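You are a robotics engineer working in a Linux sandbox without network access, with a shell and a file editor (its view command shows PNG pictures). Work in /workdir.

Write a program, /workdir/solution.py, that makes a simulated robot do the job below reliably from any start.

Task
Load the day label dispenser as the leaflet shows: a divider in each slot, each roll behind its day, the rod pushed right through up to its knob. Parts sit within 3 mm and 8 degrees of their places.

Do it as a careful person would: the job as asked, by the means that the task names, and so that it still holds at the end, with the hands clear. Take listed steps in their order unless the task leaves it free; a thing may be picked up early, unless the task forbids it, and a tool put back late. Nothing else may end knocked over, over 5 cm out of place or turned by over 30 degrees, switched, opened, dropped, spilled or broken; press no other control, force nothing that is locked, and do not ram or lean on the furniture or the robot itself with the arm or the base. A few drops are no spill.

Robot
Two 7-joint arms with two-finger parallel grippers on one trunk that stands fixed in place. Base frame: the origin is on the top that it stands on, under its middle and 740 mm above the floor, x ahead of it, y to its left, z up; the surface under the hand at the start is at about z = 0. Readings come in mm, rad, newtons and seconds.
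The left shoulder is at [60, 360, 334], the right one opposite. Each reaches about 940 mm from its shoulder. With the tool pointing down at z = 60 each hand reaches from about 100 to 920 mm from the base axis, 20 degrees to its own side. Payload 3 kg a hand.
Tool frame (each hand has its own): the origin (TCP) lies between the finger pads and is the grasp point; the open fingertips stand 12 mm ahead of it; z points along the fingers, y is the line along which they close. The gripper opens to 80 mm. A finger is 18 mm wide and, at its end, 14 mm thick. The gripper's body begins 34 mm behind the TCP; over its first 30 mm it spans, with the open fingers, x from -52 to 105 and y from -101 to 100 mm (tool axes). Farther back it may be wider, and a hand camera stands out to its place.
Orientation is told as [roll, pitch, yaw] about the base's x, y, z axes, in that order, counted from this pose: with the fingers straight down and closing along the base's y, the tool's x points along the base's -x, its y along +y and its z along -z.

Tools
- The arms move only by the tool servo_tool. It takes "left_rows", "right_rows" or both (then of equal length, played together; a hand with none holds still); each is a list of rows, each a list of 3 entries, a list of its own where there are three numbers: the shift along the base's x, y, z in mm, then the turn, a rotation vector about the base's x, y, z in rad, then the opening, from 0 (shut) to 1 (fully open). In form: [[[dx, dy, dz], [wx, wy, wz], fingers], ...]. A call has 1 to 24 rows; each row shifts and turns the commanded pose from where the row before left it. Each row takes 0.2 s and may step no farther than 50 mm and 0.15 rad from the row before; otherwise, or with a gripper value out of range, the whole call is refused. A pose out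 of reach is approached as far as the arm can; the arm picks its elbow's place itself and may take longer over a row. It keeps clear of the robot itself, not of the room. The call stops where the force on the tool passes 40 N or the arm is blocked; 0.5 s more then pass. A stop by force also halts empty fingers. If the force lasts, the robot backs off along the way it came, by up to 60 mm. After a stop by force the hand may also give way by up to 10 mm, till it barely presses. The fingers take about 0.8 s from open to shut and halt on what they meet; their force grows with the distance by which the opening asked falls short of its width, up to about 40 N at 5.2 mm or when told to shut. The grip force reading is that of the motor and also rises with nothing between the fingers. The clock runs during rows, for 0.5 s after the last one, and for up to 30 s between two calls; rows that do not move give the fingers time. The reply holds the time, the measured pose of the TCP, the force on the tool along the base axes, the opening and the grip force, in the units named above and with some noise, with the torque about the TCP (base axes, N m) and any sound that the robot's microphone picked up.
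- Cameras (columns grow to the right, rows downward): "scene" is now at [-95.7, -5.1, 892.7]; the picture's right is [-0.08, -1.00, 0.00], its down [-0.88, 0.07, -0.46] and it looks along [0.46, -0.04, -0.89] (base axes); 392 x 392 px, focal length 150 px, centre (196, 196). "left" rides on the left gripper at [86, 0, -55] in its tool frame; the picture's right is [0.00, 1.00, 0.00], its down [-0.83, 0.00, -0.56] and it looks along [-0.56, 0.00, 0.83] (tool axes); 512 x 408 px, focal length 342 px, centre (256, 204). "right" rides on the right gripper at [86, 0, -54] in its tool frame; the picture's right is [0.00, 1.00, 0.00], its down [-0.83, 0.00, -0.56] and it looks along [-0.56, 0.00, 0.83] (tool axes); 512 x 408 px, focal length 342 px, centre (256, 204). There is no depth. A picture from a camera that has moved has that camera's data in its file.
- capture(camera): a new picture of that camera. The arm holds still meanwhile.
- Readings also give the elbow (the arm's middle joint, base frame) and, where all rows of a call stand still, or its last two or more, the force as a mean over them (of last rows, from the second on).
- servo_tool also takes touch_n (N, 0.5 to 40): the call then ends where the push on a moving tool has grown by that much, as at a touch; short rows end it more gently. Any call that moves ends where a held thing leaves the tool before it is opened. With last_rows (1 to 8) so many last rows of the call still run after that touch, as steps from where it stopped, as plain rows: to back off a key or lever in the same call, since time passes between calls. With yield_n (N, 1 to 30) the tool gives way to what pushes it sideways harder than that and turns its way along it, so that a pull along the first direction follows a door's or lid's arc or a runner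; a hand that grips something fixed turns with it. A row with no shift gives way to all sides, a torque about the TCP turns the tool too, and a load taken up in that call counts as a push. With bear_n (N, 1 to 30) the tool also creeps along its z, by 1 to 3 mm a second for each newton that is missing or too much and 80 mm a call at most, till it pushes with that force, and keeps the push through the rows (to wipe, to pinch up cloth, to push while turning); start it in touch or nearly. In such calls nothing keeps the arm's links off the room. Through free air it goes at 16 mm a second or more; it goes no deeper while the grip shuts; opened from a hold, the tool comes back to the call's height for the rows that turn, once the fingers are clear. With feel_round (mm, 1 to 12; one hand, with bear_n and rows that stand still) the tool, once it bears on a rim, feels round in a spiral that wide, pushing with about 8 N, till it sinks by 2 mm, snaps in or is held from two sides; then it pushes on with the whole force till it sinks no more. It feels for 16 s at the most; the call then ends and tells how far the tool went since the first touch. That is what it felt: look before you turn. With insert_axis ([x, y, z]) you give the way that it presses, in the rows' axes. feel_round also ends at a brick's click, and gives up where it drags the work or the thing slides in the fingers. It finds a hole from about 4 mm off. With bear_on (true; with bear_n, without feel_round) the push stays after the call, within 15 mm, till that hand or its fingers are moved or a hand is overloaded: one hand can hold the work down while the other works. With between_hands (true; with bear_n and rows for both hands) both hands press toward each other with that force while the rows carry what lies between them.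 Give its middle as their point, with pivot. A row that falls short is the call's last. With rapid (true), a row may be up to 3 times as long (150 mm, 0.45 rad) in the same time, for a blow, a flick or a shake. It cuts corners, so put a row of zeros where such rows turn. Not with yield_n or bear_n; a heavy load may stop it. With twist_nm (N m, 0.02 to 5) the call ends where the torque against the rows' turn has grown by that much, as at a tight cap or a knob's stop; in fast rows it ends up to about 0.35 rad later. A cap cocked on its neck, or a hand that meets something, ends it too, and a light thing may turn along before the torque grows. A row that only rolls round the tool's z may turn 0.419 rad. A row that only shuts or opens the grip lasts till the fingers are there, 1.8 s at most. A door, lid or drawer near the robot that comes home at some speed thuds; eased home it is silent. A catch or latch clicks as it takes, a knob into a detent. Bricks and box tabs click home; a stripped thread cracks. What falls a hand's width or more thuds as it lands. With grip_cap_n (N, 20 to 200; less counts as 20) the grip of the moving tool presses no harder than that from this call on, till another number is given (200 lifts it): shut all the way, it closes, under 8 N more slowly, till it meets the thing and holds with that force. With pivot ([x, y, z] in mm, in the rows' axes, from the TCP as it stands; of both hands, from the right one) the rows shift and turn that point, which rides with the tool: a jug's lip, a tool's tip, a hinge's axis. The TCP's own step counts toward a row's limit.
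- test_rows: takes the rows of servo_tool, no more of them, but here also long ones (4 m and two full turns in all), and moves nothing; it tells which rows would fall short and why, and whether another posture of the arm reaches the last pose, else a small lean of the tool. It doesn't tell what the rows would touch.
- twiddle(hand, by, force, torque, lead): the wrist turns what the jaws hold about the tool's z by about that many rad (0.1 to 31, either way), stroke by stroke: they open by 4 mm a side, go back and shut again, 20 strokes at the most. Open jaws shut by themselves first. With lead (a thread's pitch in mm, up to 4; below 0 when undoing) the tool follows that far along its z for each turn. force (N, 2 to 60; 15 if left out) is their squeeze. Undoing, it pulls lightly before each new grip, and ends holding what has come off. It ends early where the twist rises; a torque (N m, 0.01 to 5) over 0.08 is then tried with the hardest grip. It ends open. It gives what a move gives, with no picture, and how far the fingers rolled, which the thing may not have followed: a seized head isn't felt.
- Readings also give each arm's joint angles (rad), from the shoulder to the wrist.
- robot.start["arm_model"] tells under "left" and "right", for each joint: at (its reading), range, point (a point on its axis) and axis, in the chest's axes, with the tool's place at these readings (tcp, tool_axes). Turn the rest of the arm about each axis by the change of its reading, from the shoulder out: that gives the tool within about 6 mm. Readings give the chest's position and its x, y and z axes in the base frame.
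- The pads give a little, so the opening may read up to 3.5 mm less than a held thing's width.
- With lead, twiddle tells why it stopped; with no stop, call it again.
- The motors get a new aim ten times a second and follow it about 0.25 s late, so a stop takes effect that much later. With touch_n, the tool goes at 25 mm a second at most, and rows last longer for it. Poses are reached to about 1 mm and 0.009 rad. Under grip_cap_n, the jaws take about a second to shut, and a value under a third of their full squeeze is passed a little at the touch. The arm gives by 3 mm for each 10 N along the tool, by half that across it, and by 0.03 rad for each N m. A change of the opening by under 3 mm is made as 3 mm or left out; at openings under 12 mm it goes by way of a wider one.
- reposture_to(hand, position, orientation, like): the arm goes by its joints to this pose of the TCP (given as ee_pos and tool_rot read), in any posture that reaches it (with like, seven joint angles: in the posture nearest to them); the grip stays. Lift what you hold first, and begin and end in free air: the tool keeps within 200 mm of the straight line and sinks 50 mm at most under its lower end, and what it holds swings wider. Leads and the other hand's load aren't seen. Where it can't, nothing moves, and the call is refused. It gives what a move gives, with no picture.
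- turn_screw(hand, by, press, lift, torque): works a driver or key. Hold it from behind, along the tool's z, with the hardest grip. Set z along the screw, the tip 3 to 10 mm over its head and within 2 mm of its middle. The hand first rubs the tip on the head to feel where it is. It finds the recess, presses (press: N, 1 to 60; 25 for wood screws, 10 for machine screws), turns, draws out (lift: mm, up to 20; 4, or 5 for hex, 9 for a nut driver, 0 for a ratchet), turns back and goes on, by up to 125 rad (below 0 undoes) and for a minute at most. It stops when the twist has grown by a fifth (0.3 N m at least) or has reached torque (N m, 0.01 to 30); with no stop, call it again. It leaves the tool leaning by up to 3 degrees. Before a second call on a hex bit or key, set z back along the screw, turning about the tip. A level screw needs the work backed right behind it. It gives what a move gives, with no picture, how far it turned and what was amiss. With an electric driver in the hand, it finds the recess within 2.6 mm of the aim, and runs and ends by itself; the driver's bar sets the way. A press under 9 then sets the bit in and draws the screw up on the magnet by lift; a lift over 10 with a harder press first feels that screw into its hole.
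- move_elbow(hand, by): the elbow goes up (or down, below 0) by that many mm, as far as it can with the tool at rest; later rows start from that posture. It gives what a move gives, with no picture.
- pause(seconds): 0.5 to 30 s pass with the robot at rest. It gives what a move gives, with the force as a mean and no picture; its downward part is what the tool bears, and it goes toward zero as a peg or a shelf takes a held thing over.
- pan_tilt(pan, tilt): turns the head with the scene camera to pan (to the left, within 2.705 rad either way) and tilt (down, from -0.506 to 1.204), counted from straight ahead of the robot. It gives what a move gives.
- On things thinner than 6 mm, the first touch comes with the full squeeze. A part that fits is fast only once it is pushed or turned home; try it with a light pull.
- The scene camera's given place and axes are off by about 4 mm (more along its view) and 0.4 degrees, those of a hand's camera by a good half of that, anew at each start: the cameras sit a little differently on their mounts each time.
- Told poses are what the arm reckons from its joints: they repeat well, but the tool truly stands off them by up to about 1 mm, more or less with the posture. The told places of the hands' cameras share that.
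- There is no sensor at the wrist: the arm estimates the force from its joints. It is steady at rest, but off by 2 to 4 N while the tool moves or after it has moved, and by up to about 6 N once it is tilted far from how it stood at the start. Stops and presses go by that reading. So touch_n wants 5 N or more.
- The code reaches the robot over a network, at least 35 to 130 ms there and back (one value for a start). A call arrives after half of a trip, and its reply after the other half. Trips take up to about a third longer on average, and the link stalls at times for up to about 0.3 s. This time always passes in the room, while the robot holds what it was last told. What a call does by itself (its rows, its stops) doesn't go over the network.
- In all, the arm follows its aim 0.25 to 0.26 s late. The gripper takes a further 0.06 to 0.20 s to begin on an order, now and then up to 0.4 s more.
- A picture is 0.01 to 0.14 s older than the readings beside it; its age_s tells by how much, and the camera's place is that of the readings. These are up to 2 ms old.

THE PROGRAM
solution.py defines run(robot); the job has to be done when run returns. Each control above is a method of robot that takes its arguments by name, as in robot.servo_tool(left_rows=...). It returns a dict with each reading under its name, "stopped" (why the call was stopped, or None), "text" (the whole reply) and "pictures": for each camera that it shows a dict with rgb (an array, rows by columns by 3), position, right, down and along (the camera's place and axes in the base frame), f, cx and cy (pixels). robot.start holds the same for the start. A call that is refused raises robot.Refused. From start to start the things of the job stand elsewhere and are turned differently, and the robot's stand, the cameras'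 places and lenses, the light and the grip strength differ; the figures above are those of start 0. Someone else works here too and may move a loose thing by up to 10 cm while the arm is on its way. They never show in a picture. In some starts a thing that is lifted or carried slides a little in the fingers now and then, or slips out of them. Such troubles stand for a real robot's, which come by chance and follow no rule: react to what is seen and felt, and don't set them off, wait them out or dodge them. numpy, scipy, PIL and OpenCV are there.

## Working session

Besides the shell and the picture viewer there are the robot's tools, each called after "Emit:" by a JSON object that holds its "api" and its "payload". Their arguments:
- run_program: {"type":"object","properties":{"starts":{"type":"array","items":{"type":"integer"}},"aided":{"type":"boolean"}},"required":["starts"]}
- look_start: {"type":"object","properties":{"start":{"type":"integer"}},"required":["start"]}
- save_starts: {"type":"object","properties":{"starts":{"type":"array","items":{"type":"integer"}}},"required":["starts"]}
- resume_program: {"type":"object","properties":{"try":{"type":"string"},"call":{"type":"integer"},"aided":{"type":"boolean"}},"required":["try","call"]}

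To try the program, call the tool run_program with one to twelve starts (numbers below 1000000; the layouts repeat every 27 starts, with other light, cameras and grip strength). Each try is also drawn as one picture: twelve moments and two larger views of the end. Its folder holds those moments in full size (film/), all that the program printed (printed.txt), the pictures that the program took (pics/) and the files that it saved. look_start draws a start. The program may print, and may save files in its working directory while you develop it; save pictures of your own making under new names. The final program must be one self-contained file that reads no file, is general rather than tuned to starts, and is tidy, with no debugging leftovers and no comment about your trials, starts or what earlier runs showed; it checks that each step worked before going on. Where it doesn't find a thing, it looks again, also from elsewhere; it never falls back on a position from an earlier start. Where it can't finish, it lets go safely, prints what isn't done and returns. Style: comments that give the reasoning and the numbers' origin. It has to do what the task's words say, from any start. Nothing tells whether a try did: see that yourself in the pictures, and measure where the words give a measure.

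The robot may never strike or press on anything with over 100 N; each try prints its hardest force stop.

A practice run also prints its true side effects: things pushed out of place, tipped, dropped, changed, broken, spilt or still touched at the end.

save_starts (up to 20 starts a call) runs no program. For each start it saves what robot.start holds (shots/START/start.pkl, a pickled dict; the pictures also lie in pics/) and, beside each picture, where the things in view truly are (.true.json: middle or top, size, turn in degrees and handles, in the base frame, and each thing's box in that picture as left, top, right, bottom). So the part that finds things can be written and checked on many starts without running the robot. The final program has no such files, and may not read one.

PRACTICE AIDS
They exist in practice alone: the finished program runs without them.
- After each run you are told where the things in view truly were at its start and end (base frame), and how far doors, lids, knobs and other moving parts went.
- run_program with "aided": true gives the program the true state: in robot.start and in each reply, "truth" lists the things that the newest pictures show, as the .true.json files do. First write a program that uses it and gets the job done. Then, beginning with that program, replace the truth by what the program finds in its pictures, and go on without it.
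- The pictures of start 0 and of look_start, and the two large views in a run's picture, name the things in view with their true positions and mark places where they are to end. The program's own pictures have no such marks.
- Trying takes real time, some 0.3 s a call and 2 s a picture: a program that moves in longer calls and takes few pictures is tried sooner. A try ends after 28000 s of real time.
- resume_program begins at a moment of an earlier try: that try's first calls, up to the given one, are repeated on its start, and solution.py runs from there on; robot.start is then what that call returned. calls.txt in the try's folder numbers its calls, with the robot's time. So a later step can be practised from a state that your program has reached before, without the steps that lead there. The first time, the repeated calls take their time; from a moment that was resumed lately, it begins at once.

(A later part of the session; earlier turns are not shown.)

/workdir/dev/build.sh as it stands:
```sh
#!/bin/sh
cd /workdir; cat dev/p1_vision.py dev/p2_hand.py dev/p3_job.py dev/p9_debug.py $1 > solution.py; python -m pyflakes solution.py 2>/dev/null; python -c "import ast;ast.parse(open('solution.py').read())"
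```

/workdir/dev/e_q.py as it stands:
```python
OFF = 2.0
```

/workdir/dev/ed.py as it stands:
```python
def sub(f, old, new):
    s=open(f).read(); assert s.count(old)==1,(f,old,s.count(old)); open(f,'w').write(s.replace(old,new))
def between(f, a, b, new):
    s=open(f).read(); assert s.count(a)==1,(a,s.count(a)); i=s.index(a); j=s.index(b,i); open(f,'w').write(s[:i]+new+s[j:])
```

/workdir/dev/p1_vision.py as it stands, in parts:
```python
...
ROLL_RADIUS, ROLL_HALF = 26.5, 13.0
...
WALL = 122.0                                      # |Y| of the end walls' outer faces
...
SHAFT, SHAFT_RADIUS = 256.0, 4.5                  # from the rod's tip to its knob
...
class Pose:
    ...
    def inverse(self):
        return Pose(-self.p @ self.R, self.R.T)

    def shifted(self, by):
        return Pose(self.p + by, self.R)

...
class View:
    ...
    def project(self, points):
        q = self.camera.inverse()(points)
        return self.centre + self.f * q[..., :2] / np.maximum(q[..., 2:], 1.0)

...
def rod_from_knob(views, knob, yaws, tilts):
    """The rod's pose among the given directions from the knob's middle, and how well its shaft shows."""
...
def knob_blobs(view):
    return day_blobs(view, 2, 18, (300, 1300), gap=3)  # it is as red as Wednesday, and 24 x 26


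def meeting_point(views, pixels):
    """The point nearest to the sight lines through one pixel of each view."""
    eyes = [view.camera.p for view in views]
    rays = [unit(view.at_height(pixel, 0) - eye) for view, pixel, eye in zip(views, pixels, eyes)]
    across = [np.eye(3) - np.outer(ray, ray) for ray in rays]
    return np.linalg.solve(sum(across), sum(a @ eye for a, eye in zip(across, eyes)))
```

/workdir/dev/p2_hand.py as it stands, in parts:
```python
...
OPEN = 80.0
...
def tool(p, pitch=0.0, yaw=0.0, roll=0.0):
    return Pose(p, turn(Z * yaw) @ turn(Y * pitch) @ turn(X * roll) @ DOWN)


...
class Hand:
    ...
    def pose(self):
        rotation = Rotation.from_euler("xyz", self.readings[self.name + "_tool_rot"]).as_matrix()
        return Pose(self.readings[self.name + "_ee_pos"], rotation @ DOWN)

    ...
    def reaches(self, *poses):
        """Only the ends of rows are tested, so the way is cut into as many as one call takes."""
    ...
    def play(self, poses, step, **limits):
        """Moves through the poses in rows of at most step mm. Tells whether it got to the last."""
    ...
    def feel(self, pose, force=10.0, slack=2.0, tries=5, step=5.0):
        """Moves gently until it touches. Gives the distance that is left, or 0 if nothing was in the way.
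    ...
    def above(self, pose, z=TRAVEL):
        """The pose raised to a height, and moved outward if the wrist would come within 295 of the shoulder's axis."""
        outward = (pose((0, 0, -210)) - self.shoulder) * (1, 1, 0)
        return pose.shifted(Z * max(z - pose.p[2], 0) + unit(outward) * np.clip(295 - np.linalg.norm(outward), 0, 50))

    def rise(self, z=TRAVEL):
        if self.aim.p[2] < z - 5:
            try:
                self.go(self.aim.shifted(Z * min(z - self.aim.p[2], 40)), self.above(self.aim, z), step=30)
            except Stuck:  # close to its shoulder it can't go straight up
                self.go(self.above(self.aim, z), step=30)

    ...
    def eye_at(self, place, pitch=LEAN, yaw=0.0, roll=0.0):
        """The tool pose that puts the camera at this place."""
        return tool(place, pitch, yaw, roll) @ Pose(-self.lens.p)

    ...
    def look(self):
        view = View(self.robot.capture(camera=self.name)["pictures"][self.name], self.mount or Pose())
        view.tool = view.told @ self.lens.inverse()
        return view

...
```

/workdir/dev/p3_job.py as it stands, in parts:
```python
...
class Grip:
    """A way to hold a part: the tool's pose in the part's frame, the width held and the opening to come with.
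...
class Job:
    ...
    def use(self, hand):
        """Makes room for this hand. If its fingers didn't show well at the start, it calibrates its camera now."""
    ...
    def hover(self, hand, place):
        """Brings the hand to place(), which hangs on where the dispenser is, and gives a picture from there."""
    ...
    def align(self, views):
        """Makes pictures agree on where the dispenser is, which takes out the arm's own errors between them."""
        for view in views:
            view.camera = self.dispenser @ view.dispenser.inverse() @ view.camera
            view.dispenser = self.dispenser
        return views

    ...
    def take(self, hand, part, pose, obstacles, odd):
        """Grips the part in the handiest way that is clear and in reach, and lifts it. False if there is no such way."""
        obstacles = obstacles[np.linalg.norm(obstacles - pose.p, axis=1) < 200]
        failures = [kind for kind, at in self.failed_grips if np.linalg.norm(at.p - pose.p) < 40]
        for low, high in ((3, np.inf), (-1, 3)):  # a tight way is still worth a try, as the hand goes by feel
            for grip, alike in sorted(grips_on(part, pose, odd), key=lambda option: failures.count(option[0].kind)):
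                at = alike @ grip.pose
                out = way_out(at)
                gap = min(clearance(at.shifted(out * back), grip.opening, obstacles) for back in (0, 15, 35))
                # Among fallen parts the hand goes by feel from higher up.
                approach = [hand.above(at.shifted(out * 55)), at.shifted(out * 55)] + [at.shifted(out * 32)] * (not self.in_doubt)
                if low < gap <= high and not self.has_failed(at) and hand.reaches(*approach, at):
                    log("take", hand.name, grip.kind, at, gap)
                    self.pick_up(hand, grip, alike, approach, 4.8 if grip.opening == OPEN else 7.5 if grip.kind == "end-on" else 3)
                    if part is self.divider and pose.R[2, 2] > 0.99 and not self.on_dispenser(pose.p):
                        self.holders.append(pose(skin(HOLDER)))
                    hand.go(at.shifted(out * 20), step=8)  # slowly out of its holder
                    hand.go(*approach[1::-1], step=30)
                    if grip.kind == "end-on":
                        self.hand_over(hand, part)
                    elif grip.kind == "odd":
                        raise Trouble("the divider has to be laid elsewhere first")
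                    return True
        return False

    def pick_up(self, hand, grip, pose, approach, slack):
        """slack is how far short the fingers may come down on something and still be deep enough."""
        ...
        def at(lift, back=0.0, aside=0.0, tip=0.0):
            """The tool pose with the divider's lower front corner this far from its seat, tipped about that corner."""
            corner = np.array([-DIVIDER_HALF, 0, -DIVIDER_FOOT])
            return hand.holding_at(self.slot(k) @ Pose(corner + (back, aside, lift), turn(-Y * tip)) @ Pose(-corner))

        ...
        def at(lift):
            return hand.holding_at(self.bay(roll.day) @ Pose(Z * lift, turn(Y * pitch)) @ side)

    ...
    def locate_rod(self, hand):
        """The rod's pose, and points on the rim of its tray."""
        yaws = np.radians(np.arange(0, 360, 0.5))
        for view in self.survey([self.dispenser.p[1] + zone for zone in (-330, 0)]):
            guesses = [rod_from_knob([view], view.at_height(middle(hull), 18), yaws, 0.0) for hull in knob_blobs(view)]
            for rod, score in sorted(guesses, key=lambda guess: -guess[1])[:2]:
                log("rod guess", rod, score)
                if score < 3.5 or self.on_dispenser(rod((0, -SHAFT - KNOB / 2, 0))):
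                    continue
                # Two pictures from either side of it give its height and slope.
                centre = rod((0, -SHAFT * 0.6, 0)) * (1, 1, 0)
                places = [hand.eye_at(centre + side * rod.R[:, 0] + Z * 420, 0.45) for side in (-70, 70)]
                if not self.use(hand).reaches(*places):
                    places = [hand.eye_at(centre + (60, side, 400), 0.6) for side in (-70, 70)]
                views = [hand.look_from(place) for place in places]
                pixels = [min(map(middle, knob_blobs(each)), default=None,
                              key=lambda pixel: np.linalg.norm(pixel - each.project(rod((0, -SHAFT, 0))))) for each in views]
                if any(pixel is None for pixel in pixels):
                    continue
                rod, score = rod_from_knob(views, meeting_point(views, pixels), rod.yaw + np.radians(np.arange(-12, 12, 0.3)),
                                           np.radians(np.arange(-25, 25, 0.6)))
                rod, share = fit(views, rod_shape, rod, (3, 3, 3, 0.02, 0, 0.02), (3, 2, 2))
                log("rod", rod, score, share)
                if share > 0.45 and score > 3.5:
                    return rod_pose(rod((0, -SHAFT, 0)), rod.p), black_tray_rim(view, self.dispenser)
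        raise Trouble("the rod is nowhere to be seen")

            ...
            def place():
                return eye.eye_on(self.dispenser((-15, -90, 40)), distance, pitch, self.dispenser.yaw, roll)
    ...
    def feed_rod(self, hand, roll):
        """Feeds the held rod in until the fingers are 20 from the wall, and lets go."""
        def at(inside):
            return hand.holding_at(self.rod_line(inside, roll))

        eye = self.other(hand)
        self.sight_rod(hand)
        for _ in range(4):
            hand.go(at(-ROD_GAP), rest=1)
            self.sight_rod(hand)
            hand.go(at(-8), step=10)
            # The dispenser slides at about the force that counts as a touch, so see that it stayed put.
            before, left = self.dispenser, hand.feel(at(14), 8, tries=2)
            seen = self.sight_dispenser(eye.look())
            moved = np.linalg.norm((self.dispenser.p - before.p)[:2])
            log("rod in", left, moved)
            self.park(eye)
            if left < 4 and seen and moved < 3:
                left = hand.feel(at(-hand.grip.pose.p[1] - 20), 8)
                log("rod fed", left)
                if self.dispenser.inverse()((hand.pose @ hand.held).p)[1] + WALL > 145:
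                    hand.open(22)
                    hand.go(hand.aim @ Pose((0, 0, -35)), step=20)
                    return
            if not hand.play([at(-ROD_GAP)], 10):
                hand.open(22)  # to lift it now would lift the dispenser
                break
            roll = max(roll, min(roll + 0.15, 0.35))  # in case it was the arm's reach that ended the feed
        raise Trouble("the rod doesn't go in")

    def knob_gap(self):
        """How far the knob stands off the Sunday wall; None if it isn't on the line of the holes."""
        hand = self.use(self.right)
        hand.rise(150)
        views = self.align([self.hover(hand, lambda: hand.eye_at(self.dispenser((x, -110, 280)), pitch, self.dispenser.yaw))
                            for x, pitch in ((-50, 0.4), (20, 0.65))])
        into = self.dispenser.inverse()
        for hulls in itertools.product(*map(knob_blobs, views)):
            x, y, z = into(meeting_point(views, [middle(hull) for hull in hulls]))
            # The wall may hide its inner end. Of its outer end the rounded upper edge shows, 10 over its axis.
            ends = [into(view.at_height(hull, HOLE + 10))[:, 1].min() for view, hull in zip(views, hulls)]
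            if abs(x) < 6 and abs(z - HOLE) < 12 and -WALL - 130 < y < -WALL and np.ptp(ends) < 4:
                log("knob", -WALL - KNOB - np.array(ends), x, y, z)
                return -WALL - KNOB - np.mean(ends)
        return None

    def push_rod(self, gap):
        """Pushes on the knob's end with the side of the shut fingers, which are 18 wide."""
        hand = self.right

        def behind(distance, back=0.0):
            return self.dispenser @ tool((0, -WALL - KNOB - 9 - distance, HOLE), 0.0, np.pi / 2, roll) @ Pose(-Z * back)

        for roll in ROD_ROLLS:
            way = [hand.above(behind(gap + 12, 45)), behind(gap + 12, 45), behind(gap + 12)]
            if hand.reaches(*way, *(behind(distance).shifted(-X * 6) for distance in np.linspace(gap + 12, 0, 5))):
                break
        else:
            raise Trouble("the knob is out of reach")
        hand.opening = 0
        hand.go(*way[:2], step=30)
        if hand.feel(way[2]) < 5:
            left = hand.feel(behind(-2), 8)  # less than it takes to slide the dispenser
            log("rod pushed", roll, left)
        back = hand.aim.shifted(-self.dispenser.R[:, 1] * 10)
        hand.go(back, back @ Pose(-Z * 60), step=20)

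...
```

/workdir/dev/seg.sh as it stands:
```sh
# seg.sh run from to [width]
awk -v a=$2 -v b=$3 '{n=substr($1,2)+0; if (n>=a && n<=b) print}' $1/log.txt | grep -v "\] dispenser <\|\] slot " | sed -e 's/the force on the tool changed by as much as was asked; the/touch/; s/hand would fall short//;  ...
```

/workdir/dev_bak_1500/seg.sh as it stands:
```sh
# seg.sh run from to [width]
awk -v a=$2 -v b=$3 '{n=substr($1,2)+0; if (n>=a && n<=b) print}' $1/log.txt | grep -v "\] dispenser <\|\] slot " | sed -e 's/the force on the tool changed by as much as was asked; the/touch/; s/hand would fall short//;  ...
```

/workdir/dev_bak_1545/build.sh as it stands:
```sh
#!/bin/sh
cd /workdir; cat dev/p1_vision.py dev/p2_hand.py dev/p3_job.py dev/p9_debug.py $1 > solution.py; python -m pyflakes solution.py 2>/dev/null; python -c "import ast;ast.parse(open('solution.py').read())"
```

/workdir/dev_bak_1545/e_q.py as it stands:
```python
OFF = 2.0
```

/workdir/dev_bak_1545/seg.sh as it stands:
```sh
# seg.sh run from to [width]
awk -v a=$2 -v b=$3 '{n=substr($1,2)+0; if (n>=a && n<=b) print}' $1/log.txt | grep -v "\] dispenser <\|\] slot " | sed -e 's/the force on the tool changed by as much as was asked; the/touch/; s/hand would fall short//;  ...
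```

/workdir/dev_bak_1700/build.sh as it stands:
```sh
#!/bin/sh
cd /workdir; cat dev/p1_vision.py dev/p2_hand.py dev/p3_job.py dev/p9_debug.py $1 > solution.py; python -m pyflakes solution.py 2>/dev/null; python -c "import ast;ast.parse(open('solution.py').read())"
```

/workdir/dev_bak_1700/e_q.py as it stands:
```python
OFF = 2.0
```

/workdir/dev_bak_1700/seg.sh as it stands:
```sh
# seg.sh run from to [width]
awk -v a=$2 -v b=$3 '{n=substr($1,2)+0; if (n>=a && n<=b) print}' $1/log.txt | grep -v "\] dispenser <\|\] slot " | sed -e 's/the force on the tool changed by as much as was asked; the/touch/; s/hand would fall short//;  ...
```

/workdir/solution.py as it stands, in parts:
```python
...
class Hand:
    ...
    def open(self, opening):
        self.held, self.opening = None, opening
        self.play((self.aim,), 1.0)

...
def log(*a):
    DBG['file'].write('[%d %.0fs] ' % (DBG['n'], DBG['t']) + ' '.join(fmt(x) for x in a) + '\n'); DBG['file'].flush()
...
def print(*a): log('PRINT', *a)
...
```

```bash
cd /workdir; sh dev/seg.sh runs/057_start59 0 120 210 | grep -v " test \| off " | cut -c1-170 | head -40
```

```text
[13 532s] bay 4 <[-2.04 -1.86 0. ] [ 0. 0. -2.47]> 0.16 None False
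[22 539s] inspect Friday roll <[ 333.24 -103.39 79.49] [-34.43 -10.28 3.29]> 0.72
[23 539s] take left faces <[347.35 -92.37 95.47] [ -17.96 -142.41 30.6 ]> 3.76
[25 545s] felt 0.00
[26 546s] closed 27.40
[31 551s] held <[ 0.21 -0.02 -3.26] [0. 0. 0.]> 0.32
[31 551s] print 0.68 0.33
[33 553s] ! ['stopped in row 3 (left hand): touch c'] [-0.3, 1.4, 1.0] [329.4, -113.9, 122.0]
[34 554s] ! ['stopped in row 3 (left hand): touch c'] [-0.4, 1.6, 0.5] [329.5, -113.5, 122.0]
[34 554s] roll in 4 0.00 36.61
[34 554s] PRINT Trouble: the roll doesn't go into its bay.
[34 554s] TROUBLE the roll doesn't go into its bay
[38 556s] held <[-0.26 0. -2.65] [0. 0. 0.]> 0.37
[38 556s] print 0.70 0.34
[40 558s] ! ['stopped in row 3 (left hand): touch c'] [-0.5, 2.8, 3.2] [329.0, -113.4, 122.0]
[41 560s] ! ['stopped in row 3 (left hand): touch c'] [-1.0, 2.4, 2.1] [328.9, -113.3, 121.9]
[41 560s] roll in 4 0.00 36.86
[41 560s] PRINT Trouble: the roll doesn't go into its bay.
[41 560s] TROUBLE the roll doesn't go into its bay
[45 562s] held <[-0.14 -0.22 -2.61] [0. 0. 0.]> 0.41
[45 562s] print 0.71 0.35
[47 564s] ! ['stopped in row 3 (left hand): touch c'] [-2.4, 0.7, 2.4] [327.6, -113.4, 122.0]
[48 565s] ! ['stopped in row 3 (left hand): touch c'] [-2.1, 0.3, 1.9] [327.9, -113.4, 122.0]
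[48 565s] roll in 4 0.00 36.89
[48 565s] PRINT Trouble: the roll doesn't go into its bay.
[48 565s] TROUBLE the roll doesn't go into its bay
[51 572s] ! ['stopped in row 20 (left hand): touch '] [-3.5, 1.9, -0.9] [205.1, -70.9, 53.8]
[52 573s] ! ['stopped in row 2 (left hand): touch c'] [-3.3, 1.7, 0.0] [205.3, -71.2, 53.8]
[56 577s] bay 4 <[0. 0. 0.] [0. 0. 0.]> 0.00 None False
[65 584s] inspect Friday roll <[203.19 -73.15 27.38] [ 0. 0. -3.31]> 0.79
[66 584s] take left faces <[217.3 -73.96 46.78] [ -4.15 -143.89 -1.35]> 22.54
[68 589s] felt 0.00
[69 590s] closed 25.80
[74 595s] held <[-2.38 -0.3 0.86] [0. 0. 0.]> 0.85
[74 595s] print 0.73 0.34
[76 598s] roll in 4 0.00 0.00
[80 602s] bay 4 <[ 0.13 -0.83 0. ] [ 0. 0. -0.18]> 0.67 -0.12 True
[90 610s] inspect Saturday roll <[358.16 259.98 32.44] [ 0. 0. -0.01]> 0.96
[91 610s] take left faces <[372.28 259.98 51.84] [ -0.01 -143.94 -0. ]> 44.60
[93 615s] felt 0.00
```

```bash
cd /workdir; cat dev/final.sh; sh dev/final.sh; cat > dev/unused.py <<'E'
import ast,sys,re
src=open('solution.py').read(); t=ast.parse(src)
for f in ast.walk(t):
    if isinstance(f,ast.FunctionDef):
        st={};ld={}
        for n in ast.walk(f):
            if isinstance(n,ast.Name): (st if isinstance(n.ctx,ast.Store) else ld).setdefault(n.id,[]).append(n.lineno)
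        for k in st:
            if k!='_' and (k not in ld or max(st[k])>max(ld[k])): print('local',f.name,k,st[k],ld.get(k))
        for a in f.args.args:
            if a.arg not in ld and a.arg!='self': print('arg',f.name,a.arg)
names=set(n.name for n in ast.walk(t) if isinstance(n,(ast.FunctionDef,ast.ClassDef)))|set(x.id for n in t.body if isinstance(n,ast.Assign) for x in ast.walk(n) if isinstance(x,ast.Name) and isinstance(x.ctx,ast.Store))|set(n.attr for n in ast.walk(t) if isinstance(n,ast.Attribute) and isinstance(n.ctx,ast.Store))
for k in sorted(names):
    if len(re.findall(r'\b'+k+r'\b',src))<2: print('global',k)
E
python dev/unused.py; wc solution.py
```

```text
#!/bin/sh
cd /workdir; cat dev/p0_doc.py dev/p1_vision.py dev/p2_hand.py dev/p3_job.py | grep -v -E '^\s*log\(' | sed -e 's/left = \(hand.feel(.*)\) *#L$/\1/' > solution.py
python -m pyflakes solution.py; awk 'length > 120 {print FILENAME": "FNR": "length}' solution.py; wc solution.py
solution.py: 357: 121
solution.py: 672: 123
solution.py: 833: 121
solution.py: 913: 124
solution.py: 914: 123
solution.py: 1075: 121
solution.py: 1084: 130
solution.py: 1086: 131
solution.py: 1335: 125
solution.py: 1338: 126
solution.py: 1486: 124
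solution.py: 1551: 122
 1619 11040 85348 solution.py
local label_shape k [101] [100, 100, 100]
arg label_shape eye
arg divider_shape eye
arg seated_divider_shape eye
arg rod_shape eye
local match_blobs hull [361] [360]
local match_blobs corners [367] [366]
local match_blobs span [367] [366]
local find_dispenser best_share [380, 389] [388]
local find_dispenser hull [379] [378]
local black_tray_rim hull [515] [514]
local clearance thickness [622] [621]
local clearance back [622] [621]
local clearance front [622] [621]
local misses view [266] [265]
local misses points [266] [265]
local misses pixels [266] [265]
local misses inward [266] [265]
arg shape eye
local misses view [367] [366]
local misses corners [367] [366]
local misses span [367] [366]
local blobs k [468] [467]
local upside_down each [507] [506]
local rows a [654] [653, 653]
local rows b [654] [653, 653]
local path start [667, 675] [669, 673]
local has_failed failed [1003] [1002, 1002]
local hand_over start [1142] [1141]
local insert_roll pitch [1238] [1235]
local take_rod inside [1403] [1402]
local sight_rod point [1445] [1444]
local sight_rod amount [1445] [1444]
local feed_rod left [1466, 1471] [1470]
local knob_gap pitch [1487] [1486]
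local push_rod roll [1504] [1502]
local push_rod left [1513] None
local set_down yaw [1550] [1549]
global __call__
global __matmul__
global run
 1619 11040 85348 solution.py
python3.13: No module named pyflakes
```

```bash
cd /workdir; awk 'length > 120 {print FILENAME": "FNR": "$0}' dev/p[0-3]*.py
```

```text
dev/p1_vision.py: 350:     """Moves a shape until it spans its blob in each (view, blob) in 24 directions. Gives the pose and the miss in mm."""
dev/p2_hand.py: 95:             count = int(max(np.linalg.norm(change[:3]) / step, (np.linalg.norm(change[3:6]) + abs(change[6])) / angle)) + 1
dev/p3_job.py: 45: ROLL_GRIPS = [*(Grip("faces", tool((0, 0, 24)), 2 * ROLL_HALF, 42, 4 * abs(slant), slant) for slant in (0, 0.18, -0.18)),
dev/p3_job.py: 125:         """Pictures from high up, each of about 340 x 640 of the counter: its middle strip, the near, the far, and again."""
dev/p3_job.py: 126:         for x, z, pitch, aside in ((320, 430, 0.45, 0), (300, 400, 0.75, 60), (400, 400, 0.35, -60), (280, 380, 0.4, -90)):
dev/p3_job.py: 289:         """Grips the part in the handiest way that is clear and in reach, and lifts it. False if there is no such way."""
dev/p3_job.py: 298:                 approach = [hand.above(at.shifted(out * 55)), at.shifted(out * 55)] + [at.shifted(out * 32)] * (not self.in_doubt)
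dev/p3_job.py: 301:                     self.pick_up(hand, grip, alike, approach, 4.8 if grip.opening == OPEN else 7.5 if grip.kind == "end-on" else 3)
dev/p3_job.py: 558:                               key=lambda pixel: np.linalg.norm(pixel - each.project(rod((0, -SHAFT, 0))))) for each in views]
dev/p3_job.py: 561:                 rod, score = rod_from_knob(views, meeting_point(views, pixels), rod.yaw + np.radians(np.arange(-12, 12, 0.3)),
dev/p3_job.py: 717:         views = self.align([self.hover(hand, lambda: hand.eye_at(self.dispenser((x, -110, 280)), pitch, self.dispenser.yaw))
dev/p3_job.py: 784:             hand.play([next((place for place in places if hand.reaches(place, place.shifted(Z * -115))), places[-1])], 30)
```

```bash
cd /workdir/dev; python - <<'E'
from ed import *
sub('p1_vision.py','''"""Moves a shape until it spans its blob in each (view, blob) in 24 directions. Gives the pose and the miss in mm."""''',
 '''"""Moves a shape until it spans the blob of each (view, blob) in 24 directions. Gives pose and miss (mm)."""''')
sub('p2_hand.py','''            count = int(max(np.linalg.norm(change[:3]) / step, (np.linalg.norm(change[3:6]) + abs(change[6])) / angle)) + 1
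''','''            distance, swing = np.linalg.norm(change[:3]), np.linalg.norm(change[3:6]) + abs(change[6])
            count = int(max(distance / step, swing / angle)) + 1
''')
sub('p3_job.py','''ROLL_GRIPS = [*(Grip("faces", tool((0, 0, 24)), 2 * ROLL_HALF, 42, 4 * abs(slant), slant) for slant in (0, 0.18, -0.18)),
''','''ROLL_GRIPS = [*(Grip("faces", tool((0, 0, 24)), 2 * ROLL_HALF, 42, 4 * abs(slant), slant)
                for slant in (0, 0.18, -0.18)),  # a slant takes the wrist 38 farther from its shoulder
''')
sub('p3_job.py','''        """Pictures from high up, each of about 340 x 640 of the counter: its middle strip, the near, the far, and again."""
        for x, z, pitch, aside in ((320, 430, 0.45, 0), (300, 400, 0.75, 60), (400, 400, 0.35, -60), (280, 380, 0.4, -90)):
''','''        """Pictures from high up, each of about 340 x 640 of the counter: its middle strip first, then near and far."""
        for x, z, pitch, aside in ((320, 430, 0.45, 0), (300, 400, 0.75, 60),
                                   (400, 400, 0.35, -60), (280, 380, 0.4, -90)):
''')
sub('p3_job.py','''"""Grips the part in the handiest way that is clear and in reach, and lifts it. False if there is no such way."""''',
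 '''"""Grips the part in the handiest way that is clear and in reach, and lifts it. False if there is none."""''')
sub('p3_job.py','''                # Among fallen parts the hand goes by feel from higher up.
                approach = [hand.above(at.shifted(out * 55)), at.shifted(out * 55)] + [at.shifted(out * 32)] * (not self.in_doubt)
''','''                approach = [hand.above(at.shifted(out * 55)), at.shifted(out * 55)]
                if not self.in_doubt:  # among fallen parts the hand goes by feel from higher up
                    approach.append(at.shifted(out * 32))
''')
sub('p3_job.py','''                    self.pick_up(hand, grip, alike, approach, 4.8 if grip.opening == OPEN else 7.5 if grip.kind == "end-on" else 3)
''','''                    # Over a flat part the fingertips are sent into the counter, so they are bound to stop short.
                    slack = 4.8 if grip.opening == OPEN else 7.5 if grip.kind == "end-on" else 3
                    self.pick_up(hand, grip, alike, approach, slack)
''')
sub('p3_job.py','''                pixels = [min(map(middle, knob_blobs(each)), default=None,
                              key=lambda pixel: np.linalg.norm(pixel - each.project(rod((0, -SHAFT, 0))))) for each in views]
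''','''                knob = rod((0, -SHAFT, 0))
                pixels = [min(map(middle, knob_blobs(each)), default=None,
                              key=lambda pixel: np.linalg.norm(pixel - each.project(knob))) for each in views]
''')
sub('p3_job.py','''                rod, score = rod_from_knob(views, meeting_point(views, pixels), rod.yaw + np.radians(np.arange(-12, 12, 0.3)),
                                           np.radians(np.arange(-25, 25, 0.6)))
''','''                nearby, tilts = rod.yaw + np.radians(np.arange(-12, 12, 0.3)), np.radians(np.arange(-25, 25, 0.6))
                rod, score = rod_from_knob(views, meeting_point(views, pixels), nearby, tilts)
''')
sub('p3_job.py','''        hand = self.use(self.right)
        hand.rise(150)
        views = self.align([self.hover(hand, lambda: hand.eye_at(self.dispenser((x, -110, 280)), pitch, self.dispenser.yaw))
                            for x, pitch in ((-50, 0.4), (20, 0.65))])
''','''        def look(x, pitch):
            return self.hover(hand, lambda: hand.eye_at(self.dispenser((x, -110, 280)), pitch, self.dispenser.yaw))

        hand = self.use(self.right)
        hand.rise(150)
        views = self.align([look(-50, 0.4), look(20, 0.65)])
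''')
sub('p3_job.py','''            hand.play([next((place for place in places if hand.reaches(place, place.shifted(Z * -115))), places[-1])], 30)
''','''            in_reach = (place for place in places if hand.reaches(place, place.shifted(Z * -115)))
            hand.play([next(in_reach, places[-1])], 30)
''')
sub('p3_job.py','''                left = hand.feel(at(-hand.grip.pose.p[1] - 20), 8)
                log("rod fed", left)
''','''                hand.feel(at(-hand.grip.pose.p[1] - 20), 8)
                log("rod fed", self.dispenser.inverse()((hand.pose @ hand.held).p)[1] + WALL)
''')
sub('p3_job.py','''            left = hand.feel(behind(-2), 8)  # less than it takes to slide the dispenser
            log("rod pushed", roll, left)
''','''            hand.feel(behind(-2), 8)  # less than it takes to slide the dispenser
            log("rod pushed", roll)
''')
E
cd ..; sed -i '/pyflakes/s/python -m pyflakes solution.py; //' dev/final.sh; sh dev/final.sh; python dev/unused.py | grep -i "left\|global"; grep -n -i "start \|trial\|run[s]* \|debug\|earlier" solution.py | head -20
```

```text
 1629 11078 85718 solution.py
global __call__
global __matmul__
global run
322:        if cv2.contourArea(contour, oriented=True) > 0:  # a hole's outline runs the other way round
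496:        """Whether its print runs against that on the dispenser's front, from a close look at its tread."""
667:        path, start = [], self.heading(self.aim)
674:            for mark in start + np.arange(1, count + 1)[:, None] / count * change:
676:            start = mark
1128:            start = search(view, shape, expected, grid((2.4, 0.6), (1, 0.5), (2.4, 0.3)) * spread[:3], np.inf)
1148:                           for start in starts), key=lambda result: result[1])
1357:        """Turns the dispenser by a few degrees where the rod's line runs too near the right arm's foot."""
1586:        """Runs a step, and again after any trouble; it then begins by looking at how things stand."""
```

```bash
cd /workdir; sh dev/build.sh dev/e_q.py
```

```text
(no output)
```

Emit:
{"api": "run_program", "payload": {"starts": [59,70,75,76,77,78,79,80,101,95], "aided": true}}

```text
start 59: the program ran to its end; ended at 579 s after 490 calls; force stops 1, the hardest at 40 N; side effects: none; picture: runs/058_start59/film.png
truly, at the start (base frame, mm): day label dispenser middle [321.0, -80.0, 33.0], turned -94.0 degrees; monday label roll middle [357.0, 198.0, 31.0], turned -90.0 degrees; tuesday label roll middle [232.0, 186.0, 31.0], turned -90.0 degrees; wednesday label roll middle [232.0, 302.0, 31.0], turned -90.0 degrees; thursday label roll middle [357.0, 136.0, 31.0], turned -90.0 degrees; friday label roll middle [232.0, 244.0, 31.0], turned -90.0 degrees; saturday label roll middle [357.0, 260.0, 31.0], turned -90.0 degrees; sunday label roll middle [232.0, 128.0, 31.0], turned -90.0 degrees; roll divider middle [232.0, -295.0, 36.0], turned -90.0 degrees; roll divider middle [232.0, -345.0, 36.0], turned -90.0 degrees; roll divider middle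 [232.0, -395.0, 36.0], turned -90.0 degrees; roll divider middle [347.0, -295.0, 36.0], turned -90.0 degrees; roll divider middle [347.0, -345.0, 36.0], turned -90.0 degrees; roll divider middle [347.0, -395.0, 36.0], turned -90.0 degrees; dispenser rod middle [323.0, -432.0, 13.0], turned -177.0 degrees; day label leaflet middle [597.0, -90.0, 133.0], turned -90.0 degrees
truly, at the end (base frame, mm): day label dispenser middle [321.0, -80.0, 33.0], turned -94.0 degrees; monday label roll middle [337.0, 18.0, 45.0], turned -94.0 degrees; tuesday label roll middle [334.0, -15.0, 45.0], turned -94.0 degrees; wednesday label roll middle [334.0, -47.0, 45.0], turned -93.0 degrees; thursday label roll middle [331.0, -80.0, 45.0], turned -93.0 degrees; friday label roll middle [327.0, -113.0, 45.0], turned -93.0 degrees; saturday label roll middle [325.0, -147.0, 45.0], turned -94.0 degrees; sunday label roll middle [325.0, -179.0, 45.0], turned -93.0 degrees; roll divider middle [328.0, -96.0, 37.0], turned -93.0 degrees; roll divider middle [327.0, -129.0, 37.0], turned -93.0 degrees; roll divider middle [332.0, -63.0, 37.0], turned -94.0 degrees; roll divider middle [325.0, -162.0, 37.0], turned -93.0 degrees; dispenser rod middle [329.0, -87.0, 44.0], turned -94.0 degrees; black divider tray middle [327.0, -395.0, 10.0], turned -90.0 degrees; white roll tray middle [327.0, 215.0, 6.0], turned -90.0 degrees

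start 70: the program ran to its end; ended at 459 s after 413 calls; force stops 0; side effects: none; picture: runs/058_start70/film.png
truly, at the start (base frame, mm): day label dispenser middle [373.0, -83.0, 33.0], turned -87.0 degrees; monday label roll middle [357.0, 198.0, 31.0], turned -90.0 degrees; tuesday label roll middle [232.0, 186.0, 31.0], turned -90.0 degrees; wednesday label roll middle [232.0, 302.0, 31.0], turned -90.0 degrees; thursday label roll middle [357.0, 136.0, 31.0], turned -90.0 degrees; friday label roll middle [232.0, 244.0, 31.0], turned -90.0 degrees; saturday label roll middle [357.0, 260.0, 31.0], turned -90.0 degrees; sunday label roll middle [232.0, 128.0, 31.0], turned -90.0 degrees; roll divider middle [232.0, -295.0, 36.0], turned -90.0 degrees; roll divider middle [232.0, -345.0, 36.0], turned -90.0 degrees; roll divider middle [232.0, -395.0, 36.0], turned -90.0 degrees; roll divider middle [347.0, -295.0, 36.0], turned -90.0 degrees; roll divider middle [347.0, -345.0, 36.0], turned -90.0 degrees; roll divider middle [347.0, -395.0, 36.0], turned -90.0 degrees; dispenser rod middle [327.0, -470.0, 18.0], turned -180.0 degrees; day label leaflet middle [597.0, -90.0, 133.0], turned -90.0 degrees
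truly, at the end (base frame, mm): day label dispenser middle [373.0, -83.0, 33.0], turned -87.0 degrees; monday label roll middle [376.0, 16.0, 45.0], turned -87.0 degrees; tuesday label roll middle [377.0, -16.0, 45.0], turned -87.0 degrees; wednesday label roll middle [380.0, -49.0, 45.0], turned -87.0 degrees; thursday label roll middle [382.0, -82.0, 45.0], turned -87.0 degrees; friday label roll middle [383.0, -115.0, 45.0], turned -87.0 degrees; saturday label roll middle [385.0, -148.0, 45.0], turned -87.0 degrees; sunday label roll middle [387.0, -182.0, 45.0], turned -87.0 degrees; roll divider middle [381.0, -66.0, 37.0], turned -87.0 degrees; roll divider middle [386.0, -164.0, 37.0], turned -87.0 degrees; roll divider middle [382.0, -99.0, 37.0], turned -87.0 degrees; roll divider middle [384.0, -132.0, 37.0], turned -87.0 degrees; dispenser rod middle [381.0, -89.0, 44.0], turned -87.0 degrees; black divider tray middle [327.0, -395.0, 10.0], turned -90.0 degrees; white roll tray middle [327.0, 215.0, 6.0], turned -90.0 degrees

start 75: the program ran to its end; ended at 688 s after 549 calls; force stops 0; side effects: none; picture: runs/058_start75/film.png
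truly, at the start (base frame, mm): day label dispenser middle [297.0, -88.0, 33.0], turned -84.0 degrees; monday label roll middle [357.0, 198.0, 31.0], turned -90.0 degrees; tuesday label roll middle [232.0, 186.0, 31.0], turned -90.0 degrees; wednesday label roll middle [232.0, 302.0, 31.0], turned -90.0 degrees; thursday label roll middle [357.0, 136.0, 31.0], turned -90.0 degrees; friday label roll middle [232.0, 244.0, 31.0], turned -90.0 degrees; saturday label roll middle [355.0, 274.0, 31.0], turned -91.0 degrees; sunday label roll middle [232.0, 128.0, 31.0], turned -90.0 degrees; roll divider middle [232.0, -295.0, 36.0], turned -90.0 degrees; roll divider middle [232.0, -345.0, 36.0], turned -90.0 degrees; roll divider middle [232.0, -395.0, 36.0], turned -90.0 degrees; roll divider middle [347.0, -295.0, 36.0], turned -90.0 degrees; roll divider middle [347.0, -345.0, 36.0], turned -90.0 degrees; roll divider middle [347.0, -395.0, 36.0], turned -90.0 degrees; dispenser rod middle [327.0, -470.0, 18.0], turned 180.0 degrees; day label leaflet middle [597.0, -90.0, 133.0], turned -90.0 degrees
truly, at the end (base frame, mm): day label dispenser middle [298.0, -88.0, 33.0], turned -84.0 degrees; monday label roll middle [296.0, 11.0, 45.0], turned -84.0 degrees; tuesday label roll middle [300.0, -22.0, 45.0], turned -84.0 degrees; wednesday label roll middle [303.0, -55.0, 45.0], turned -84.0 degrees; thursday label roll middle [308.0, -87.0, 45.0], turned -84.0 degrees; friday label roll middle [310.0, -121.0, 45.0], turned -84.0 degrees; saturday label roll middle [312.0, -152.0, 45.0], turned -84.0 degrees; sunday label roll middle [319.0, -185.0, 45.0], turned -84.0 degrees; roll divider middle [305.0, -71.0, 37.0], turned -84.0 degrees; roll divider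 middle [312.0, -136.0, 37.0], turned -84.0 degrees; roll divider middle [308.0, -104.0, 37.0], turned -84.0 degrees; roll divider middle [315.0, -169.0, 37.0], turned -84.0 degrees; dispenser rod middle [307.0, -94.0, 44.0], turned -84.0 degrees; black divider tray middle [327.0, -394.0, 10.0], turned -90.0 degrees; white roll tray middle [327.0, 215.0, 6.0], turned -90.0 degrees

start 76: the program ran to its end; ended at 536 s after 458 calls; force stops 0; side effects: none; picture: runs/058_start76/film.png
truly, at the start (base frame, mm): day label dispenser middle [349.0, -73.0, 33.0], turned -92.0 degrees; monday label roll middle [357.0, 198.0, 31.0], turned -90.0 degrees; tuesday label roll middle [232.0, 186.0, 31.0], turned -90.0 degrees; wednesday label roll middle [232.0, 302.0, 31.0], turned -90.0 degrees; thursday label roll middle [357.0, 136.0, 31.0], turned -90.0 degrees; friday label roll middle [232.0, 244.0, 31.0], turned -90.0 degrees; saturday label roll middle [357.0, 260.0, 31.0], turned -90.0 degrees; sunday label roll middle [232.0, 128.0, 31.0], turned -90.0 degrees; dispenser rod middle [327.0, -470.0, 18.0], turned -180.0 degrees; day label leaflet middle [597.0, -90.0, 133.0], turned -90.0 degrees; black divider tray middle [327.0, -395.0, 10.0], turned -90.0 degrees; white roll tray middle [327.0, 215.0, 6.0], turned -90.0 degrees
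truly, at the end (base frame, mm): day label dispenser middle [349.0, -73.0, 33.0], turned -92.0 degrees; monday label roll middle [361.0, 25.0, 45.0], turned -91.0 degrees; tuesday label roll middle [359.0, -8.0, 45.0], turned -92.0 degrees; wednesday label roll middle [359.0, -42.0, 45.0], turned -92.0 degrees; thursday label roll middle [357.0, -74.0, 45.0], turned -92.0 degrees; friday label roll middle [356.0, -107.0, 45.0], turned -91.0 degrees; saturday label roll middle [354.0, -139.0, 45.0], turned -92.0 degrees; sunday label roll middle [355.0, -172.0, 45.0], turned -92.0 degrees; roll divider middle [357.0, -89.0, 37.0], turned -92.0 degrees; roll divider middle [357.0, -122.0, 37.0], turned -92.0 degrees; roll divider middle [358.0, -56.0, 37.0], turned -92.0 degrees; roll divider middle [355.0, -155.0, 37.0], turned -92.0 degrees; dispenser rod middle [358.0, -80.0, 44.0], turned -92.0 degrees; black divider tray middle [327.0, -393.0, 10.0], turned -90.0 degrees; white roll tray middle [327.0, 215.0, 6.0], turned -90.0 degrees

start 77: the program ran to its end; ended at 466 s after 411 calls; force stops 0; side effects: none; picture: runs/058_start77/film.png
truly, at the start (base frame, mm): day label dispenser middle [311.0, -95.0, 33.0], turned -94.0 degrees; monday label roll middle [357.0, 198.0, 31.0], turned -90.0 degrees; tuesday label roll middle [232.0, 186.0, 31.0], turned -90.0 degrees; wednesday label roll middle [232.0, 302.0, 31.0], turned -90.0 degrees; thursday label roll middle [357.0, 136.0, 31.0], turned -90.0 degrees; friday label roll middle [232.0, 244.0, 31.0], turned -90.0 degrees; saturday label roll middle [357.0, 260.0, 31.0], turned -90.0 degrees; sunday label roll middle [232.0, 128.0, 31.0], turned -90.0 degrees; roll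 divider middle [232.0, -295.0, 36.0], turned -90.0 degrees; roll divider middle [232.0, -345.0, 36.0], turned -90.0 degrees; roll divider middle [232.0, -395.0, 36.0], turned -90.0 degrees; roll divider middle [347.0, -295.0, 36.0], turned -90.0 degrees; roll divider middle [347.0, -345.0, 36.0], turned -90.0 degrees; roll divider middle [347.0, -395.0, 36.0], turned -90.0 degrees; dispenser rod middle [327.0, -470.0, 18.0], turned -180.0 degrees; day label leaflet middle [597.0, -90.0, 133.0], turned -90.0 degrees
truly, at the end (base frame, mm): day label dispenser middle [311.0, -95.0, 33.0], turned -94.0 degrees; monday label roll middle [325.0, 4.0, 45.0], turned -95.0 degrees; tuesday label roll middle [322.0, -30.0, 45.0], turned -94.0 degrees; wednesday label roll middle [320.0, -63.0, 45.0], turned -94.0 degrees; thursday label roll middle [318.0, -96.0, 45.0], turned -94.0 degrees; friday label roll middle [317.0, -128.0, 45.0], turned -95.0 degrees; saturday label roll middle [315.0, -161.0, 45.0], turned -95.0 degrees; sunday label roll middle [312.0, -193.0, 45.0], turned -94.0 degrees; roll divider middle [320.0, -79.0, 37.0], turned -94.0 degrees; roll divider middle [313.0, -177.0, 37.0], turned -94.0 degrees; roll divider middle [318.0, -112.0, 37.0], turned -94.0 degrees; roll divider middle [315.0, -144.0, 37.0], turned -94.0 degrees; dispenser rod middle [318.0, -102.0, 44.0], turned -94.0 degrees; black divider tray middle [327.0, -394.0, 10.0], turned -90.0 degrees; white roll tray middle [327.0, 215.0, 6.0], turned -90.0 degrees

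start 78: the program ran to its end; ended at 528 s after 452 calls; force stops 0; side effects: none; picture: runs/058_start78/film.png
truly, at the start (base frame, mm): day label dispenser middle [341.0, -83.0, 33.0], turned -99.0 degrees; monday label roll middle [357.0, 198.0, 31.0], turned -90.0 degrees; tuesday label roll middle [232.0, 186.0, 31.0], turned -90.0 degrees; wednesday label roll middle [232.0, 302.0, 31.0], turned -90.0 degrees; thursday label roll middle [357.0, 136.0, 31.0], turned -90.0 degrees; friday label roll middle [232.0, 244.0, 31.0], turned -90.0 degrees; saturday label roll middle [357.0, 260.0, 31.0], turned -90.0 degrees; sunday label roll middle [232.0, 128.0, 31.0], turned -90.0 degrees; roll divider middle [232.0, -295.0, 36.0], turned -90.0 degrees; roll divider middle [232.0, -345.0, 36.0], turned -90.0 degrees; roll divider middle [347.0, -345.0, 36.0], turned -90.0 degrees; roll divider middle [347.0, -395.0, 36.0], turned -90.0 degrees; dispenser rod middle [327.0, -470.0, 18.0], turned 180.0 degrees; day label leaflet middle [597.0, -90.0, 133.0], turned -90.0 degrees; black divider tray middle [327.0, -395.0, 10.0], turned -90.0 degrees; white roll tray middle [327.0, 215.0, 6.0], turned -90.0 degrees
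truly, at the end (base frame, mm): day label dispenser middle [341.0, -82.0, 33.0], turned -99.0 degrees; monday label roll middle [365.0, 13.0, 45.0], turned -100.0 degrees; tuesday label roll middle [359.0, -18.0, 45.0], turned -100.0 degrees; wednesday label roll middle [354.0, -51.0, 45.0], turned -100.0 degrees; thursday label roll middle [350.0, -83.0, 45.0], turned -100.0 degrees; friday label roll middle [343.0, -117.0, 45.0], turned -100.0 degrees; saturday label roll middle [340.0, -149.0, 45.0], turned -99.0 degrees; sunday label roll middle [333.0, -181.0, 45.0], turned -99.0 degrees; roll divider middle [347.0, -100.0, 37.0], turned -99.0 degrees; roll divider middle [340.0, -132.0, 37.0], turned -100.0 degrees; roll divider middle [352.0, -67.0, 37.0], turned -99.0 degrees; roll divider middle [336.0, -165.0, 37.0], turned -99.0 degrees; dispenser rod middle [348.0, -90.0, 44.0], turned -100.0 degrees; black divider tray middle [327.0, -394.0, 10.0], turned -90.0 degrees; white roll tray middle [327.0, 215.0, 6.0], turned -90.0 degrees

start 79: the program ran to its end; ended at 472 s after 412 calls; force stops 0; side effects: none; picture: runs/058_start79/film.png
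truly, at the start (base frame, mm): day label dispenser middle [335.0, -96.0, 33.0], turned -95.0 degrees; monday label roll middle [357.0, 198.0, 31.0], turned -90.0 degrees; tuesday label roll middle [232.0, 186.0, 31.0], turned -90.0 degrees; wednesday label roll middle [232.0, 302.0, 31.0], turned -90.0 degrees; thursday label roll middle [357.0, 136.0, 31.0], turned -90.0 degrees; friday label roll middle [232.0, 244.0, 31.0], turned -90.0 degrees; saturday label roll middle [357.0, 260.0, 31.0], turned -90.0 degrees; sunday label roll middle [232.0, 128.0, 31.0], turned -90.0 degrees; roll divider middle [232.0, -345.0, 36.0], turned -90.0 degrees; roll divider middle [232.0, -395.0, 36.0], turned -90.0 degrees; roll divider middle [347.0, -395.0, 36.0], turned -90.0 degrees; dispenser rod middle [327.0, -470.0, 18.0], turned 180.0 degrees; day label leaflet middle [597.0, -90.0, 133.0], turned -90.0 degrees; black divider tray middle [327.0, -395.0, 10.0], turned -90.0 degrees
truly, at the end (base frame, mm): day label dispenser middle [335.0, -96.0, 33.0], turned -95.0 degrees; monday label roll middle [352.0, 2.0, 45.0], turned -96.0 degrees; tuesday label roll middle [350.0, -31.0, 45.0], turned -95.0 degrees; wednesday label roll middle [346.0, -64.0, 45.0], turned -95.0 degrees; thursday label roll middle [344.0, -97.0, 45.0], turned -95.0 degrees; friday label roll middle [342.0, -130.0, 45.0], turned -95.0 degrees; saturday label roll middle [336.0, -162.0, 45.0], turned -95.0 degrees; sunday label roll middle [335.0, -196.0, 45.0], turned -95.0 degrees; roll divider middle [345.0, -81.0, 37.0], turned -95.0 degrees; roll divider middle [338.0, -146.0, 37.0], turned -95.0 degrees; roll divider middle [341.0, -114.0, 37.0], turned -95.0 degrees; roll divider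 middle [335.0, -179.0, 37.0], turned -95.0 degrees; dispenser rod middle [343.0, -104.0, 44.0], turned -95.0 degrees; black divider tray middle [327.0, -394.0, 10.0], turned -90.0 degrees; white roll tray middle [327.0, 215.0, 6.0], turned -90.0 degrees

start 80: the program ran to its end; ended at 488 s after 425 calls; force stops 0; side effects: none; picture: runs/058_start80/film.png
truly, at the start (base frame, mm): day label dispenser middle [291.0, -95.0, 33.0], turned -85.0 degrees; monday label roll middle [357.0, 198.0, 31.0], turned -90.0 degrees; tuesday label roll middle [232.0, 186.0, 31.0], turned -90.0 degrees; wednesday label roll middle [232.0, 302.0, 31.0], turned -90.0 degrees; thursday label roll middle [357.0, 136.0, 31.0], turned -90.0 degrees; friday label roll middle [232.0, 244.0, 31.0], turned -90.0 degrees; saturday label roll middle [357.0, 260.0, 31.0], turned -90.0 degrees; sunday label roll middle [232.0, 128.0, 31.0], turned -90.0 degrees; roll divider middle [232.0, -295.0, 36.0], turned -90.0 degrees; roll divider middle [232.0, -345.0, 36.0], turned -90.0 degrees; roll divider middle [232.0, -395.0, 36.0], turned -90.0 degrees; roll divider middle [347.0, -295.0, 36.0], turned -90.0 degrees; roll divider middle [347.0, -345.0, 36.0], turned -90.0 degrees; roll divider middle [347.0, -395.0, 36.0], turned -90.0 degrees; dispenser rod middle [327.0, -470.0, 18.0], turned -180.0 degrees; day label leaflet middle [597.0, -90.0, 133.0], turned -90.0 degrees
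truly, at the end (base frame, mm): day label dispenser middle [291.0, -95.0, 33.0], turned -85.0 degrees; monday label roll middle [291.0, 5.0, 45.0], turned -85.0 degrees; tuesday label roll middle [295.0, -28.0, 45.0], turned -85.0 degrees; wednesday label roll middle [298.0, -61.0, 45.0], turned -85.0 degrees; thursday label roll middle [300.0, -95.0, 45.0], turned -84.0 degrees; friday label roll middle [303.0, -127.0, 45.0], turned -85.0 degrees; saturday label roll middle [307.0, -160.0, 45.0], turned -85.0 degrees; sunday label roll middle [309.0, -194.0, 45.0], turned -85.0 degrees; roll divider middle [298.0, -79.0, 37.0], turned -85.0 degrees; roll divider middle [303.0, -144.0, 37.0], turned -85.0 degrees; roll divider middle [301.0, -111.0, 37.0], turned -85.0 degrees; roll divider middle [307.0, -177.0, 37.0], turned -85.0 degrees; dispenser rod middle [300.0, -102.0, 44.0], turned -85.0 degrees; black divider tray middle [327.0, -397.0, 10.0], turned -90.0 degrees; white roll tray middle [327.0, 215.0, 6.0], turned -90.0 degrees

start 101: the program ran to its end; ended at 464 s after 400 calls; force stops 0; side effects: none; picture: runs/058_start101/film.png
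truly, at the start (base frame, mm): day label dispenser middle [355.0, -89.0, 33.0], turned -107.0 degrees; monday label roll middle [357.0, 198.0, 31.0], turned -90.0 degrees; tuesday label roll middle [232.0, 186.0, 31.0], turned -90.0 degrees; wednesday label roll middle [232.0, 302.0, 31.0], turned -90.0 degrees; thursday label roll middle [357.0, 136.0, 31.0], turned -90.0 degrees; friday label roll middle [232.0, 244.0, 31.0], turned -90.0 degrees; saturday label roll middle [357.0, 260.0, 31.0], turned -90.0 degrees; sunday label roll middle [232.0, 128.0, 31.0], turned -90.0 degrees; roll divider middle [232.0, -345.0, 36.0], turned -90.0 degrees; dispenser rod middle [336.0, -532.0, 17.0], turned -162.0 degrees; black divider tray middle [327.0, -395.0, 10.0], turned -90.0 degrees; day label leaflet middle [597.0, -90.0, 133.0], turned -90.0 degrees
truly, at the end (base frame, mm): day label dispenser middle [355.0, -89.0, 33.0], turned -107.0 degrees; monday label roll middle [391.0, 3.0, 45.0], turned -107.0 degrees; tuesday label roll middle [382.0, -28.0, 45.0], turned -107.0 degrees; wednesday label roll middle [372.0, -58.0, 45.0], turned -106.0 degrees; thursday label roll middle [363.0, -91.0, 45.0], turned -106.0 degrees; friday label roll middle [353.0, -122.0, 45.0], turned -106.0 degrees; saturday label roll middle [344.0, -154.0, 45.0], turned -106.0 degrees; sunday label roll middle [335.0, -185.0, 45.0], turned -107.0 degrees; roll divider middle [368.0, -75.0, 37.0], turned -107.0 degrees; roll divider middle [339.0, -170.0, 37.0], turned -107.0 degrees; roll divider middle [359.0, -107.0, 37.0], turned -107.0 degrees; roll divider middle [349.0, -138.0, 37.0], turned -107.0 degrees; dispenser rod middle [362.0, -98.0, 44.0], turned -107.0 degrees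; black divider tray middle [327.0, -395.0, 10.0], turned -90.0 degrees; white roll tray middle [327.0, 215.0, 6.0], turned -90.0 degrees

start 95: the program ran to its end; ended at 534 s after 471 calls; force stops 0; side effects: none; picture: runs/058_start95/film.png
truly, at the start (base frame, mm): day label dispenser middle [330.0, -98.0, 33.0], turned -82.0 degrees; monday label roll middle [357.0, 198.0, 31.0], turned -90.0 degrees; tuesday label roll middle [232.0, 186.0, 31.0], turned -90.0 degrees; wednesday label roll middle [232.0, 302.0, 31.0], turned -90.0 degrees; thursday label roll middle [357.0, 136.0, 31.0], turned -90.0 degrees; friday label roll middle [232.0, 244.0, 31.0], turned -90.0 degrees; saturday label roll middle [357.0, 260.0, 31.0], turned -90.0 degrees; sunday label roll middle [232.0, 128.0, 31.0], turned -90.0 degrees; roll divider middle [232.0, -295.0, 36.0], turned -90.0 degrees; roll divider middle [232.0, -345.0, 36.0], turned -90.0 degrees; roll divider middle [347.0, -395.0, 36.0], turned -90.0 degrees; dispenser rod middle [243.0, -517.0, 17.0], turned 15.0 degrees; day label leaflet middle [597.0, -90.0, 133.0], turned -90.0 degrees; black divider tray middle [327.0, -395.0, 10.0], turned -90.0 degrees; white roll tray middle [327.0, 215.0, 6.0], turned -90.0 degrees
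truly, at the end (base frame, mm): day label dispenser middle [329.0, -97.0, 33.0], turned -82.0 degrees; monday label roll middle [324.0, 2.0, 45.0], turned -82.0 degrees; tuesday label roll middle [328.0, -30.0, 45.0], turned -82.0 degrees; wednesday label roll middle [333.0, -63.0, 45.0], turned -82.0 degrees; thursday label roll middle [337.0, -96.0, 45.0], turned -82.0 degrees; friday label roll middle [342.0, -129.0, 45.0], turned -82.0 degrees; saturday label roll middle [346.0, -161.0, 45.0], turned -82.0 degrees; sunday label roll middle [351.0, -194.0, 45.0], turned -82.0 degrees; roll divider middle [335.0, -80.0, 37.0], turned -82.0 degrees; roll divider middle [350.0, -178.0, 37.0], turned -82.0 degrees; roll divider middle [339.0, -112.0, 37.0], turned -81.0 degrees; roll divider middle [344.0, -145.0, 37.0], turned -82.0 degrees; dispenser rod middle [339.0, -103.0, 44.0], turned -82.0 degrees; black divider tray middle [327.0, -394.0, 10.0], turned -90.0 degrees; white roll tray middle [327.0, 215.0, 6.0], turned -90.0 degrees
```

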